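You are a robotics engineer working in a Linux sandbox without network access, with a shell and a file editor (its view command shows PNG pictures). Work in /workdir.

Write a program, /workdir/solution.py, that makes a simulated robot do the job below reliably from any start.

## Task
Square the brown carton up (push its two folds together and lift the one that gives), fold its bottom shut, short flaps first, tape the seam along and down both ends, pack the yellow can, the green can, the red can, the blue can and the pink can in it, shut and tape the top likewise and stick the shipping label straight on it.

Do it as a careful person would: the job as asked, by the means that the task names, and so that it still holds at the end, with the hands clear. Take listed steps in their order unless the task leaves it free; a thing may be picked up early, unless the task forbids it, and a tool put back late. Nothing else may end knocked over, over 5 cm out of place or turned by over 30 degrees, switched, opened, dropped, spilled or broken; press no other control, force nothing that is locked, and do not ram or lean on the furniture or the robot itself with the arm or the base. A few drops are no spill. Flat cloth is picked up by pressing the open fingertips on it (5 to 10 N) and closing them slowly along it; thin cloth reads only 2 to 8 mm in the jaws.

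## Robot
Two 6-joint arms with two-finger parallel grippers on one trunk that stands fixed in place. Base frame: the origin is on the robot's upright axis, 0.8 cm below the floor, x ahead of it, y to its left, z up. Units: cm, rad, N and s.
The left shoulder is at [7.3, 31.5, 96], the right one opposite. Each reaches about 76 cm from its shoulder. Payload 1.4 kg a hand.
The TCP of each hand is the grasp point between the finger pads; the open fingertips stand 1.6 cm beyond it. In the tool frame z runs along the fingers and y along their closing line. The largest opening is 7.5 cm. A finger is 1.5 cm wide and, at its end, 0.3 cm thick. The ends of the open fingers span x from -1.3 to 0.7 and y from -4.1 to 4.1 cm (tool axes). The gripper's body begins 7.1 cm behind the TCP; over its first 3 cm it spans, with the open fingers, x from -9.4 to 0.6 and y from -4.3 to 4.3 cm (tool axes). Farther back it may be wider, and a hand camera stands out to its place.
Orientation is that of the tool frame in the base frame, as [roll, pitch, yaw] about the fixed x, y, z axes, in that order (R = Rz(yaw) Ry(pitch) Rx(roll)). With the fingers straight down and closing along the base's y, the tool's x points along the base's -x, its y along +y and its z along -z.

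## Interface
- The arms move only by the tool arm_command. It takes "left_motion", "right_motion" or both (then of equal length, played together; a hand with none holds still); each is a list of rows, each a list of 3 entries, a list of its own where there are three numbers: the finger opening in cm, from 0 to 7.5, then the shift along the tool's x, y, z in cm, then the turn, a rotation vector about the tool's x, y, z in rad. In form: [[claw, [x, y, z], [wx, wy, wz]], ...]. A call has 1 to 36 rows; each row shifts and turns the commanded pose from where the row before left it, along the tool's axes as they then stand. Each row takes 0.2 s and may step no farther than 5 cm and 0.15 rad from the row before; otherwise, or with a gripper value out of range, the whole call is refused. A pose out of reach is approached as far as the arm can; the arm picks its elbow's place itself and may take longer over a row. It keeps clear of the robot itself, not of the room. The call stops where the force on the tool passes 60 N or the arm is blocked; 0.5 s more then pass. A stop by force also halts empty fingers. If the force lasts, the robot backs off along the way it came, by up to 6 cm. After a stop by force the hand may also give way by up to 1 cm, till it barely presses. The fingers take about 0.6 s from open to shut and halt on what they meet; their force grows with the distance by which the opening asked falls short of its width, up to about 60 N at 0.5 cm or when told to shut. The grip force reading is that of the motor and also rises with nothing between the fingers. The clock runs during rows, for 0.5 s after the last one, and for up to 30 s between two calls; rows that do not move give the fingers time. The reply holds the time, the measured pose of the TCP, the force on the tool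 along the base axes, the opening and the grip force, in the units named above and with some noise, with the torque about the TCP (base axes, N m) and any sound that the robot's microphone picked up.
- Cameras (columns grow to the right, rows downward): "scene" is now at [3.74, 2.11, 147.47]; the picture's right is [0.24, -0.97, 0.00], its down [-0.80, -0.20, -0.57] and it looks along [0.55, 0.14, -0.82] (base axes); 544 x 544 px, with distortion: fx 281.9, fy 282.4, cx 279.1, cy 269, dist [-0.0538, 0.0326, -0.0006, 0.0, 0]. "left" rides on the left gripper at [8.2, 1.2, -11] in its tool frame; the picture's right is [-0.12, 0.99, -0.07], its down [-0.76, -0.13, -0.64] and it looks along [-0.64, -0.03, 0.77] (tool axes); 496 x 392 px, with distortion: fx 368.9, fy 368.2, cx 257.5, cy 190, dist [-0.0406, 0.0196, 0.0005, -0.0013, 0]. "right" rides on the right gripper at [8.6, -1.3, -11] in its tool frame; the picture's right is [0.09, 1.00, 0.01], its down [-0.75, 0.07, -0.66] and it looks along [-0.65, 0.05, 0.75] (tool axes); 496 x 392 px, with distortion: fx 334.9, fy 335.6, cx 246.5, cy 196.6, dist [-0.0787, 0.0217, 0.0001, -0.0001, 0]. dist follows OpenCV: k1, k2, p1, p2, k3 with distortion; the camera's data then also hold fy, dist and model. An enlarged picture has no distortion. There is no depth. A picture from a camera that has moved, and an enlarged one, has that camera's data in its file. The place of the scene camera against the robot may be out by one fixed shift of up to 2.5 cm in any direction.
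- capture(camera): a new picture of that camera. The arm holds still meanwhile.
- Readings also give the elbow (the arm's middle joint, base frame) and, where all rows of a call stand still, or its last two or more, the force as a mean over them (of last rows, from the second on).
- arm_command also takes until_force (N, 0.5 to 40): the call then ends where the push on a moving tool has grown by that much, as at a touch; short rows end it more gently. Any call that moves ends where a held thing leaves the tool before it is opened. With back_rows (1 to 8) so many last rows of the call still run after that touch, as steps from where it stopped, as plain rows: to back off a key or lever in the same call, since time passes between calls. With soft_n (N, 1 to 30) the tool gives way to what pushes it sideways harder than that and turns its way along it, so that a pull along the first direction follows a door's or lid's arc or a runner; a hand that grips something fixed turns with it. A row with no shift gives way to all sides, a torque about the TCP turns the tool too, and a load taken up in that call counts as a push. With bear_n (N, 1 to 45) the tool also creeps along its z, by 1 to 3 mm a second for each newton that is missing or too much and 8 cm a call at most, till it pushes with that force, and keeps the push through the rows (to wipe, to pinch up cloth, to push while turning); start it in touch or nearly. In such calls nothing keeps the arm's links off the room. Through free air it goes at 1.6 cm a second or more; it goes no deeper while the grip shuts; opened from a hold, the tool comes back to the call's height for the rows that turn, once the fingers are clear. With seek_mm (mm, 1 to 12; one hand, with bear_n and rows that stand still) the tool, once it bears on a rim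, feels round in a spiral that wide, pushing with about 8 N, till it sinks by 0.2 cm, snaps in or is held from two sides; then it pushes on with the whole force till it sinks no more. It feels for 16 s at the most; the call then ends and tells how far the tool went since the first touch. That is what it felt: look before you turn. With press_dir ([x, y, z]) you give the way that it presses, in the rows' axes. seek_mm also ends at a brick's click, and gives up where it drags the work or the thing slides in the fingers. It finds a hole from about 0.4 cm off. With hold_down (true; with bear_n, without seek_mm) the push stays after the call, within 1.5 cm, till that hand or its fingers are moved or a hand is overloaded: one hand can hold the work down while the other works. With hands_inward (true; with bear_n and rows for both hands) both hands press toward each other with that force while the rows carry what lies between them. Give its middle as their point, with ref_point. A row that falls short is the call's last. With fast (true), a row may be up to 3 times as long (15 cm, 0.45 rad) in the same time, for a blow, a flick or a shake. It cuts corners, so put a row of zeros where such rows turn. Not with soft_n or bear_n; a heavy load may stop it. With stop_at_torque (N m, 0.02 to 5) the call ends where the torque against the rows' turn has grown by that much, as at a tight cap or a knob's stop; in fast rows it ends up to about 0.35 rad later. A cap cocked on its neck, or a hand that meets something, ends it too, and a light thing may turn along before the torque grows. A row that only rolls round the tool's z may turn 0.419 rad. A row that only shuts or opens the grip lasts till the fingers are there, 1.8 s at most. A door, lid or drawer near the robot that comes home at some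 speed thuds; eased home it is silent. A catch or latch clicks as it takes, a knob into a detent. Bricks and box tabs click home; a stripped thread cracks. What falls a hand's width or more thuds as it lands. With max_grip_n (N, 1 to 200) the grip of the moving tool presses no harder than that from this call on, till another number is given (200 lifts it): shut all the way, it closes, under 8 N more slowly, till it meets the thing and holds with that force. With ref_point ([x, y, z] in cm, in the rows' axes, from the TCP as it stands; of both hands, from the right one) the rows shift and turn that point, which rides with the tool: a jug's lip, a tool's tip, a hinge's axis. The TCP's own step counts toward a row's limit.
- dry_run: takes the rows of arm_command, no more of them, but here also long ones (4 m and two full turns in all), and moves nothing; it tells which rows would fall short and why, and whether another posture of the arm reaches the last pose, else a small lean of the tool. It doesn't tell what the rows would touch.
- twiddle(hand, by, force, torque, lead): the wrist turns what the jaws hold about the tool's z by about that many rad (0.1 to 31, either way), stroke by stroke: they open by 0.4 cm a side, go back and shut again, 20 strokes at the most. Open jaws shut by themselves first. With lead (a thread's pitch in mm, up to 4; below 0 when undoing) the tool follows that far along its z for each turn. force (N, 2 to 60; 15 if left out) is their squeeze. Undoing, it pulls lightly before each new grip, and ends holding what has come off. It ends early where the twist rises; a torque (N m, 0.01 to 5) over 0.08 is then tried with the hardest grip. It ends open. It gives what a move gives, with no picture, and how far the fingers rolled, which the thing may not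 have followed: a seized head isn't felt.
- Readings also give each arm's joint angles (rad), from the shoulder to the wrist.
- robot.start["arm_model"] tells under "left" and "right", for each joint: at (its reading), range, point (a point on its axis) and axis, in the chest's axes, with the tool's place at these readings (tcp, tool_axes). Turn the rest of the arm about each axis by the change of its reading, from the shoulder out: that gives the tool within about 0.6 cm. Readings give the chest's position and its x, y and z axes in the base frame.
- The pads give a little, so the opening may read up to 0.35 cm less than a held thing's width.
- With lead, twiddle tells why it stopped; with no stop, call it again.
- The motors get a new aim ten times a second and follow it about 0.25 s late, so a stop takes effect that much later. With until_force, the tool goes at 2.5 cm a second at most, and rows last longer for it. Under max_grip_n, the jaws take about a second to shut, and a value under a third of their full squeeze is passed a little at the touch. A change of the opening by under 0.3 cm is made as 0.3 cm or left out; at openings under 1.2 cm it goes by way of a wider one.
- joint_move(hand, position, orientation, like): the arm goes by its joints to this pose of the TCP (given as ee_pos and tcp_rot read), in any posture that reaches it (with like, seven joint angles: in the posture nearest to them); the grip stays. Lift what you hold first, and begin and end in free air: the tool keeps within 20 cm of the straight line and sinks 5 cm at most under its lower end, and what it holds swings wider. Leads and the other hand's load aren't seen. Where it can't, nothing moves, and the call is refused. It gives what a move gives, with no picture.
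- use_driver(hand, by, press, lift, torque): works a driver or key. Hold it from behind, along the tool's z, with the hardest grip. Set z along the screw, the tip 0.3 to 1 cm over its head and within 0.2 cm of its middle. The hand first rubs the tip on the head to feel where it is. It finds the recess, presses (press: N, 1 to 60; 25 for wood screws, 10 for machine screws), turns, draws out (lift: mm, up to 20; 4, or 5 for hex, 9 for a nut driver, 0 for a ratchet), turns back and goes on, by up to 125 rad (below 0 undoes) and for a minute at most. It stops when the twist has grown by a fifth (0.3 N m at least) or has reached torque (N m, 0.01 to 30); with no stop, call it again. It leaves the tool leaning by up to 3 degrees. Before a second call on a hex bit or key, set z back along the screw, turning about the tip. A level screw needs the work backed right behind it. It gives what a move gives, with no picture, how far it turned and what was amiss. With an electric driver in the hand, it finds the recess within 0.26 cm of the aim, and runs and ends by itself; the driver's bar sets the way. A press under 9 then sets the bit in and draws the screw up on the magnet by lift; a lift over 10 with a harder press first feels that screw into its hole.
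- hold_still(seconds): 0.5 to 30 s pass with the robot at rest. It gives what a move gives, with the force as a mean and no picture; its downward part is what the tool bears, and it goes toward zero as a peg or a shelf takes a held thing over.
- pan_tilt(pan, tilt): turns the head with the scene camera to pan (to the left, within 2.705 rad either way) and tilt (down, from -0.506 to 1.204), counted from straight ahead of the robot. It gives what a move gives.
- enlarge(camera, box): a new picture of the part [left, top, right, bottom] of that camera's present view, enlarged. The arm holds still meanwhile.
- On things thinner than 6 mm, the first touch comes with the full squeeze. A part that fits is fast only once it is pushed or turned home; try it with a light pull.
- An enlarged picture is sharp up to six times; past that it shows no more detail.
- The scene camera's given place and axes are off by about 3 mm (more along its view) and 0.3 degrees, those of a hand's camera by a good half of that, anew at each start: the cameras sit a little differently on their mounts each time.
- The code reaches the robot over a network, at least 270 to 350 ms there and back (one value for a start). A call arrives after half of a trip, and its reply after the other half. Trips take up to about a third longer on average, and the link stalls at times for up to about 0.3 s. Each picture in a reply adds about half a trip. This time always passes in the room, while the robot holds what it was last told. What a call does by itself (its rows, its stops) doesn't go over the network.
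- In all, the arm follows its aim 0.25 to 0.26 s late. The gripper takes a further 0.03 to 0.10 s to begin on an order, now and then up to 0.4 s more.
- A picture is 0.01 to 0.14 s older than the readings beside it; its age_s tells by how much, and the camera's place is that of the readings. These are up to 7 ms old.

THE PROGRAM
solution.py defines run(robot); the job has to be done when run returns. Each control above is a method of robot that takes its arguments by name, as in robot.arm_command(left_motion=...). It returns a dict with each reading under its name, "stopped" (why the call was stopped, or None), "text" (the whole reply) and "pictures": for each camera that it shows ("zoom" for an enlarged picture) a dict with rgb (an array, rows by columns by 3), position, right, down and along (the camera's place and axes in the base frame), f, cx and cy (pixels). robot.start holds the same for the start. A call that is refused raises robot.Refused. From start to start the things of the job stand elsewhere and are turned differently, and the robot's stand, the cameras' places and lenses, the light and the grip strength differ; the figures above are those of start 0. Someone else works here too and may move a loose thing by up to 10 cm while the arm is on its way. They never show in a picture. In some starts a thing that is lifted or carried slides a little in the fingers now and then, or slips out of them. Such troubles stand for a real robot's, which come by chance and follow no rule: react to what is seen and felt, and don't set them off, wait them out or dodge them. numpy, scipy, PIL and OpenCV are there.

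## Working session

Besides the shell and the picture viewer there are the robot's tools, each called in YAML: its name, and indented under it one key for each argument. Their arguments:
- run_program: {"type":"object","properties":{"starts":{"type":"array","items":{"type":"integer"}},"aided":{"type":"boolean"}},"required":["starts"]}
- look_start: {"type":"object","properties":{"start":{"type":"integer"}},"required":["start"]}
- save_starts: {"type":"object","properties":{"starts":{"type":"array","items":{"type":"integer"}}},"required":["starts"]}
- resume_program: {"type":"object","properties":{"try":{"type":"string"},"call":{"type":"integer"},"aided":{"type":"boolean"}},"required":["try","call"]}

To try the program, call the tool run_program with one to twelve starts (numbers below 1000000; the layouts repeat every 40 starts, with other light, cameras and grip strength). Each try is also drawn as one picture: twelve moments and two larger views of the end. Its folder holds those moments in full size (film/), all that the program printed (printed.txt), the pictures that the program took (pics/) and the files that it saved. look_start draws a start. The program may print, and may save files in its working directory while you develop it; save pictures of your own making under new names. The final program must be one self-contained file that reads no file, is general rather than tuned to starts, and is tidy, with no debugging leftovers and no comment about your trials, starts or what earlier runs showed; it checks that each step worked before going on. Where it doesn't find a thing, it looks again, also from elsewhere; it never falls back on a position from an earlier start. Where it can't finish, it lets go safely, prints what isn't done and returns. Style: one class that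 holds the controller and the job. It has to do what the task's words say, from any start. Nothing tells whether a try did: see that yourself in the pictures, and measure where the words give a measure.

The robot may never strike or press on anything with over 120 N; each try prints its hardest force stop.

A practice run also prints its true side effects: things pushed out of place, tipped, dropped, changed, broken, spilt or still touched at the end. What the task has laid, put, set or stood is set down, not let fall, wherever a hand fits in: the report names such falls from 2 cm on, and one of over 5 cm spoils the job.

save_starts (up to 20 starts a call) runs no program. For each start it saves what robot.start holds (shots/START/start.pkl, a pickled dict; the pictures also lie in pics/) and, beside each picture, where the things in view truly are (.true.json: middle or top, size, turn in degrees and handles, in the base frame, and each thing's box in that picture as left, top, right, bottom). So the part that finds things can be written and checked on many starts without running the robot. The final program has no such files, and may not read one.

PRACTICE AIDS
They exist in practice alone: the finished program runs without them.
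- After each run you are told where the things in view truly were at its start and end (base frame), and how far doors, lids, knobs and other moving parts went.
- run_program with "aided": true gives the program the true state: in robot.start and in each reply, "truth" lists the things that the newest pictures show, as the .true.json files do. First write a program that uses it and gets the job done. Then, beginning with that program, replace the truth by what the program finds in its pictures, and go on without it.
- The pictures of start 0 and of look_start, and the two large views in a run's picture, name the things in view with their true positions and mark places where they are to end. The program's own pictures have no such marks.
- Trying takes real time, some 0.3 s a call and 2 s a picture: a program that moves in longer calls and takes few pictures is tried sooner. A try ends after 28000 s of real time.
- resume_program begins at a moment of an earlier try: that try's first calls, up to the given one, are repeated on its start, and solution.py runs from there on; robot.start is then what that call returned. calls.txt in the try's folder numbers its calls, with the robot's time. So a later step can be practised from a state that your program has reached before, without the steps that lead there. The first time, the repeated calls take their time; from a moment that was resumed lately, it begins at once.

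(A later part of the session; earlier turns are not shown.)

View /tmp/a.jpg

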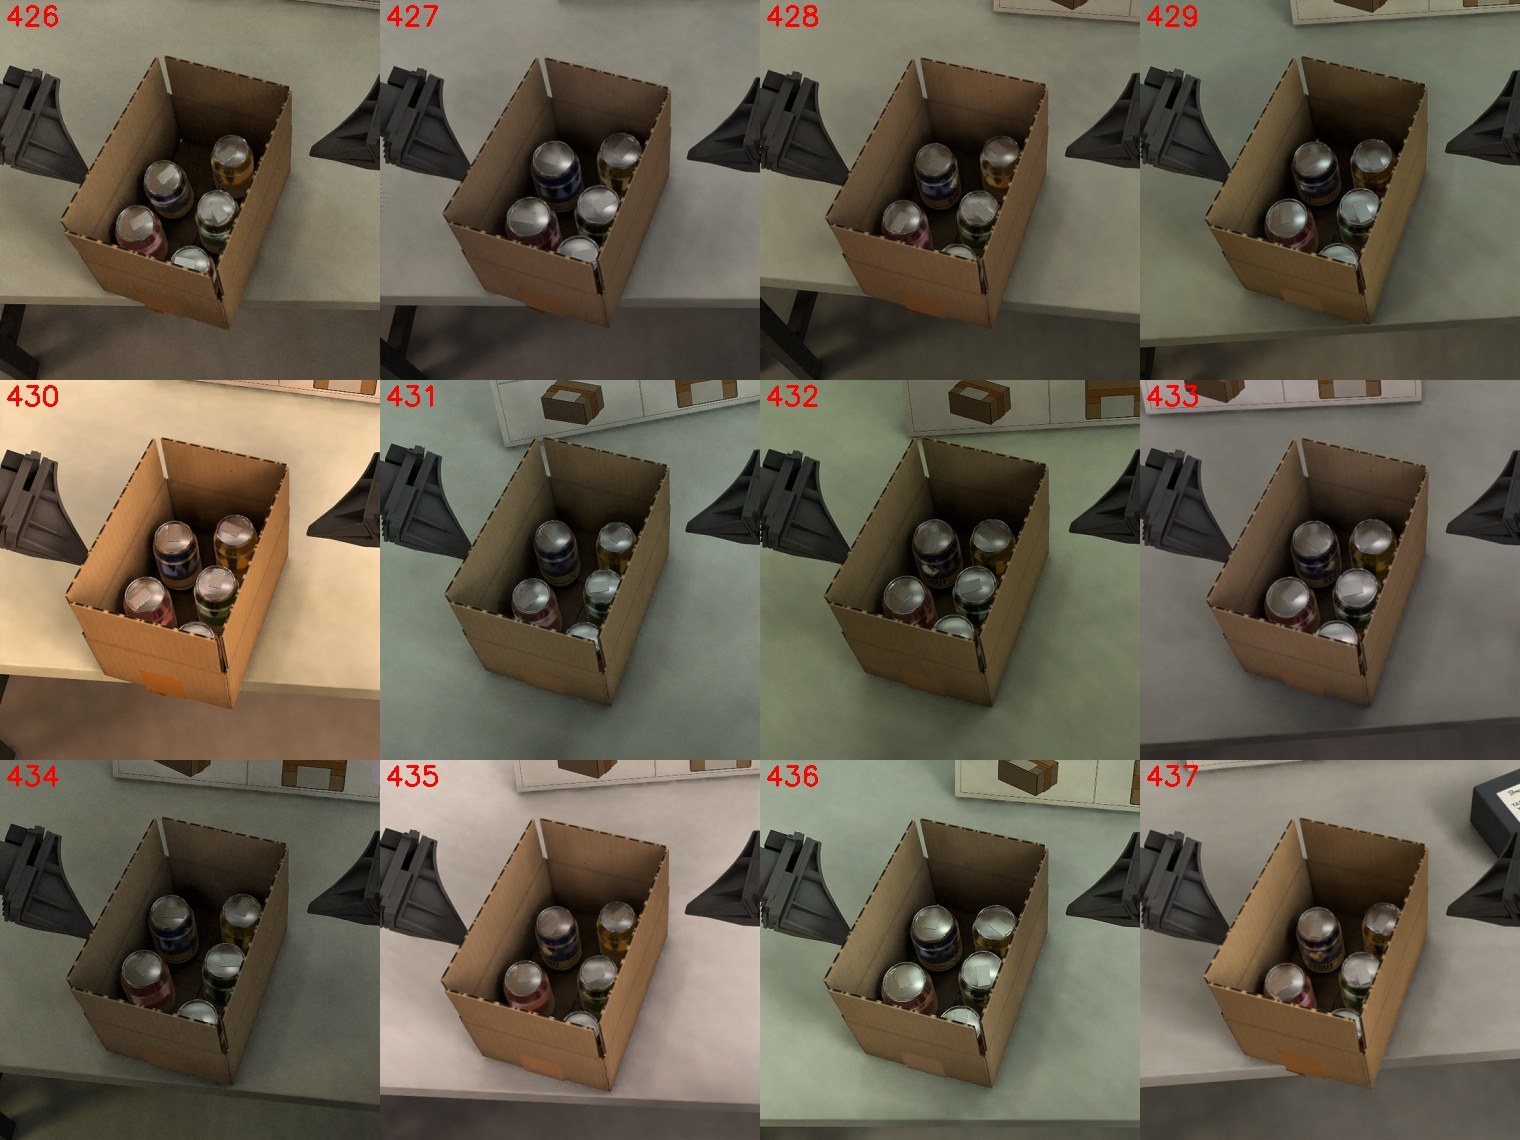

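View /tmp/b.jpg

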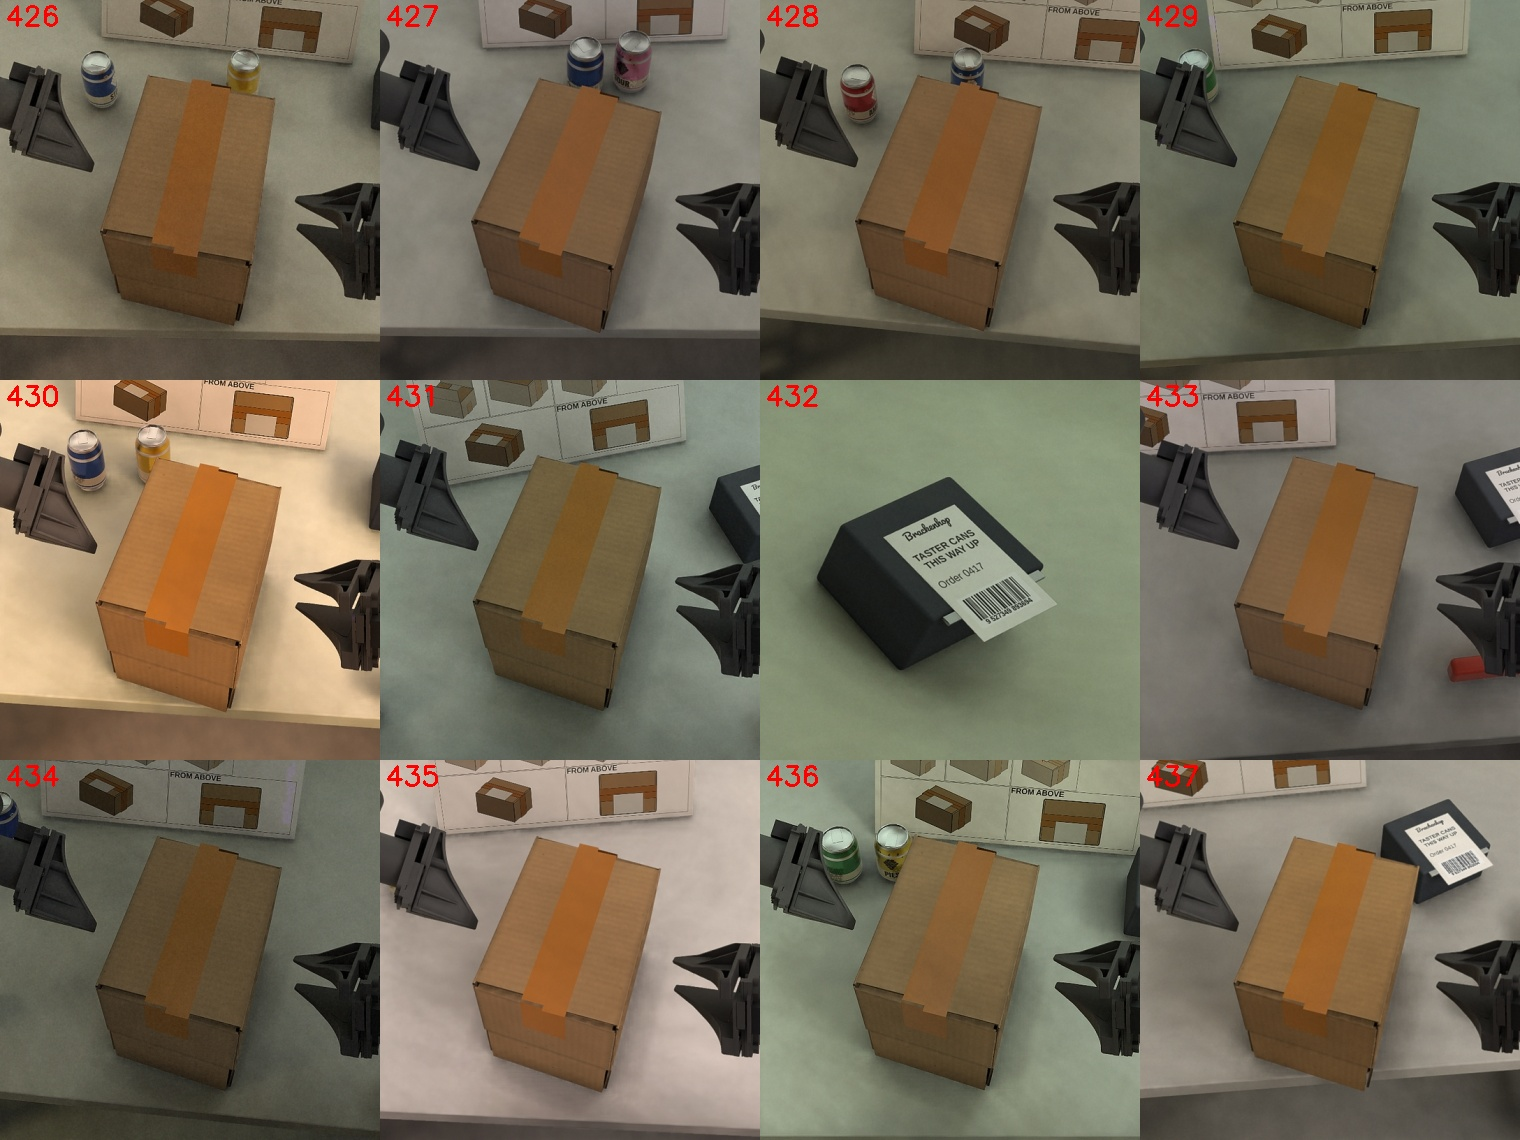

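View /workdir/runs/143_start428/film.png

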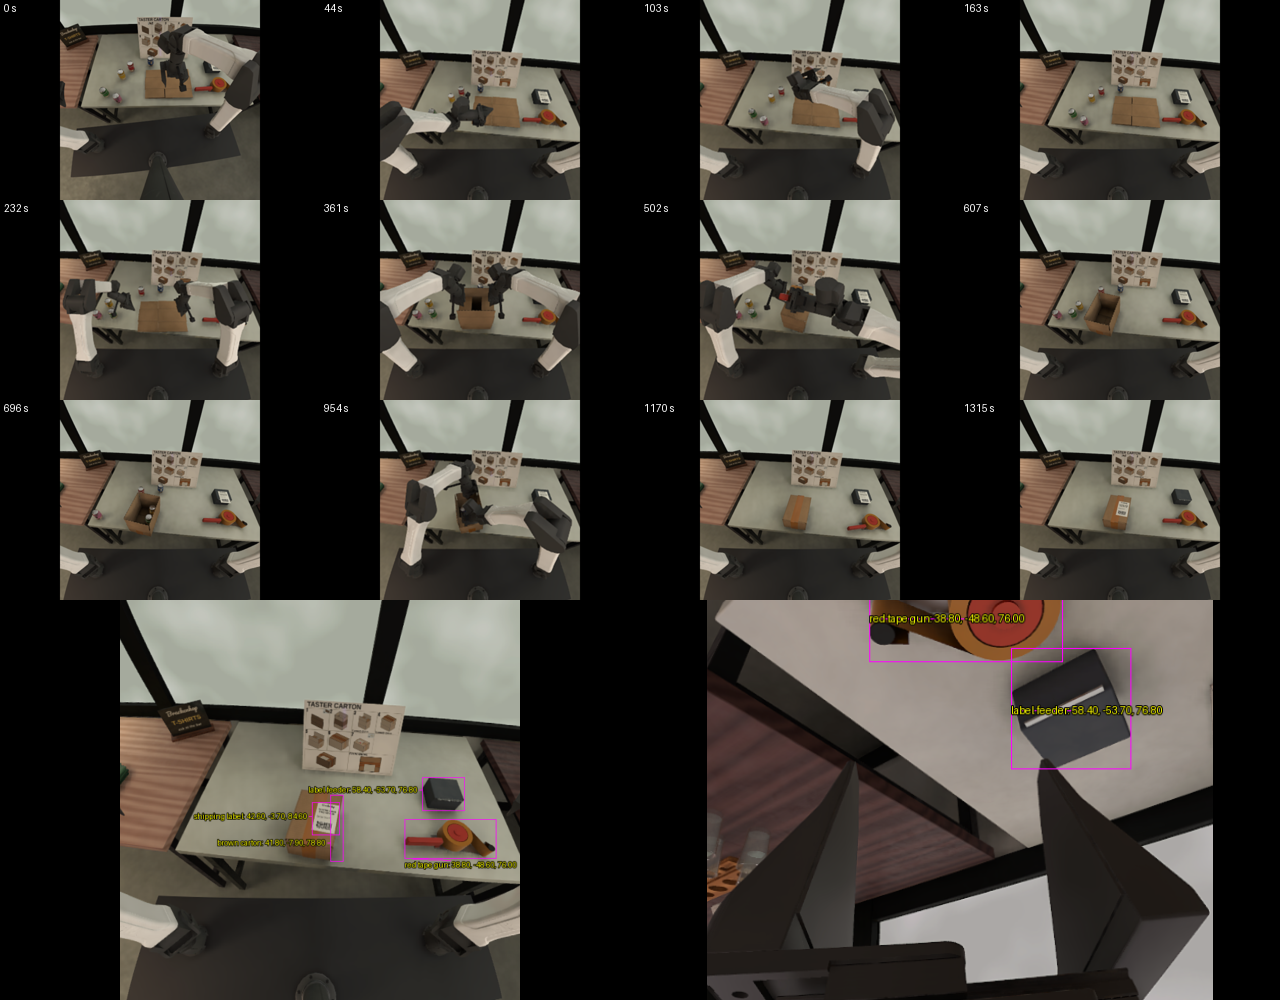

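```bash
cd /workdir && rm -f /tmp/m.jpg && python3 - <<'E'
import glob,os,cv2,numpy as np
F=sorted(glob.glob('runs/143_start432/pics/*.png')); n=[int(os.path.basename(f)[:3]) for f in F]
k=min(i for i in range(1,len(F)) if n[i]-n[i-1]>=25)
ims=[]
for f in [f for f in F[k:] if 'zoom' in f][:4]:
    im=cv2.resize(cv2.imread(f),(340,340),interpolation=cv2.INTER_AREA); cv2.putText(im,os.path.basename(f)[:3],(5,25),0,.8,(0,0,255),2); ims.append(im)
cv2.imwrite('/tmp/m.jpg',np.hstack(ims))
E
md5sum solution.py runs/143_start432/solution.py
```

```text
c203cc9bcc05480b3a3389a5be5f0126  solution.py
c203cc9bcc05480b3a3389a5be5f0126  runs/143_start432/solution.py
```

View /tmp/m.jpg

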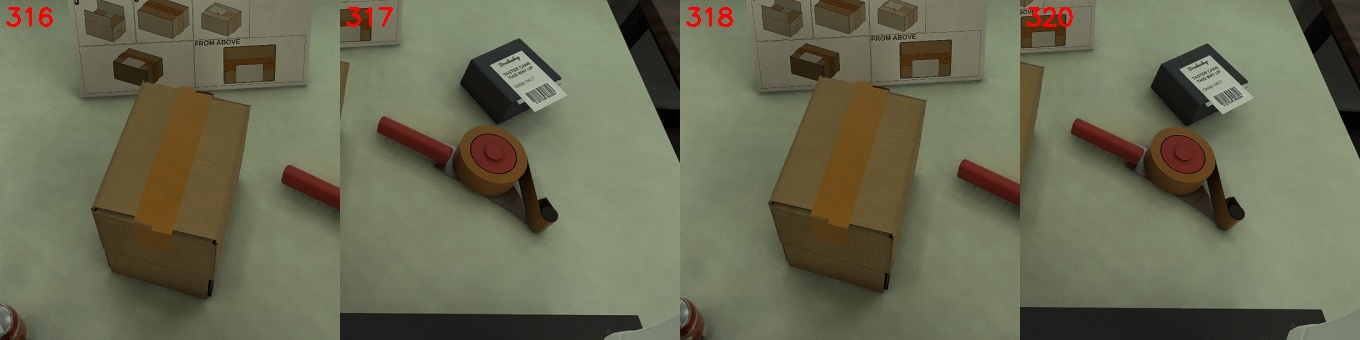

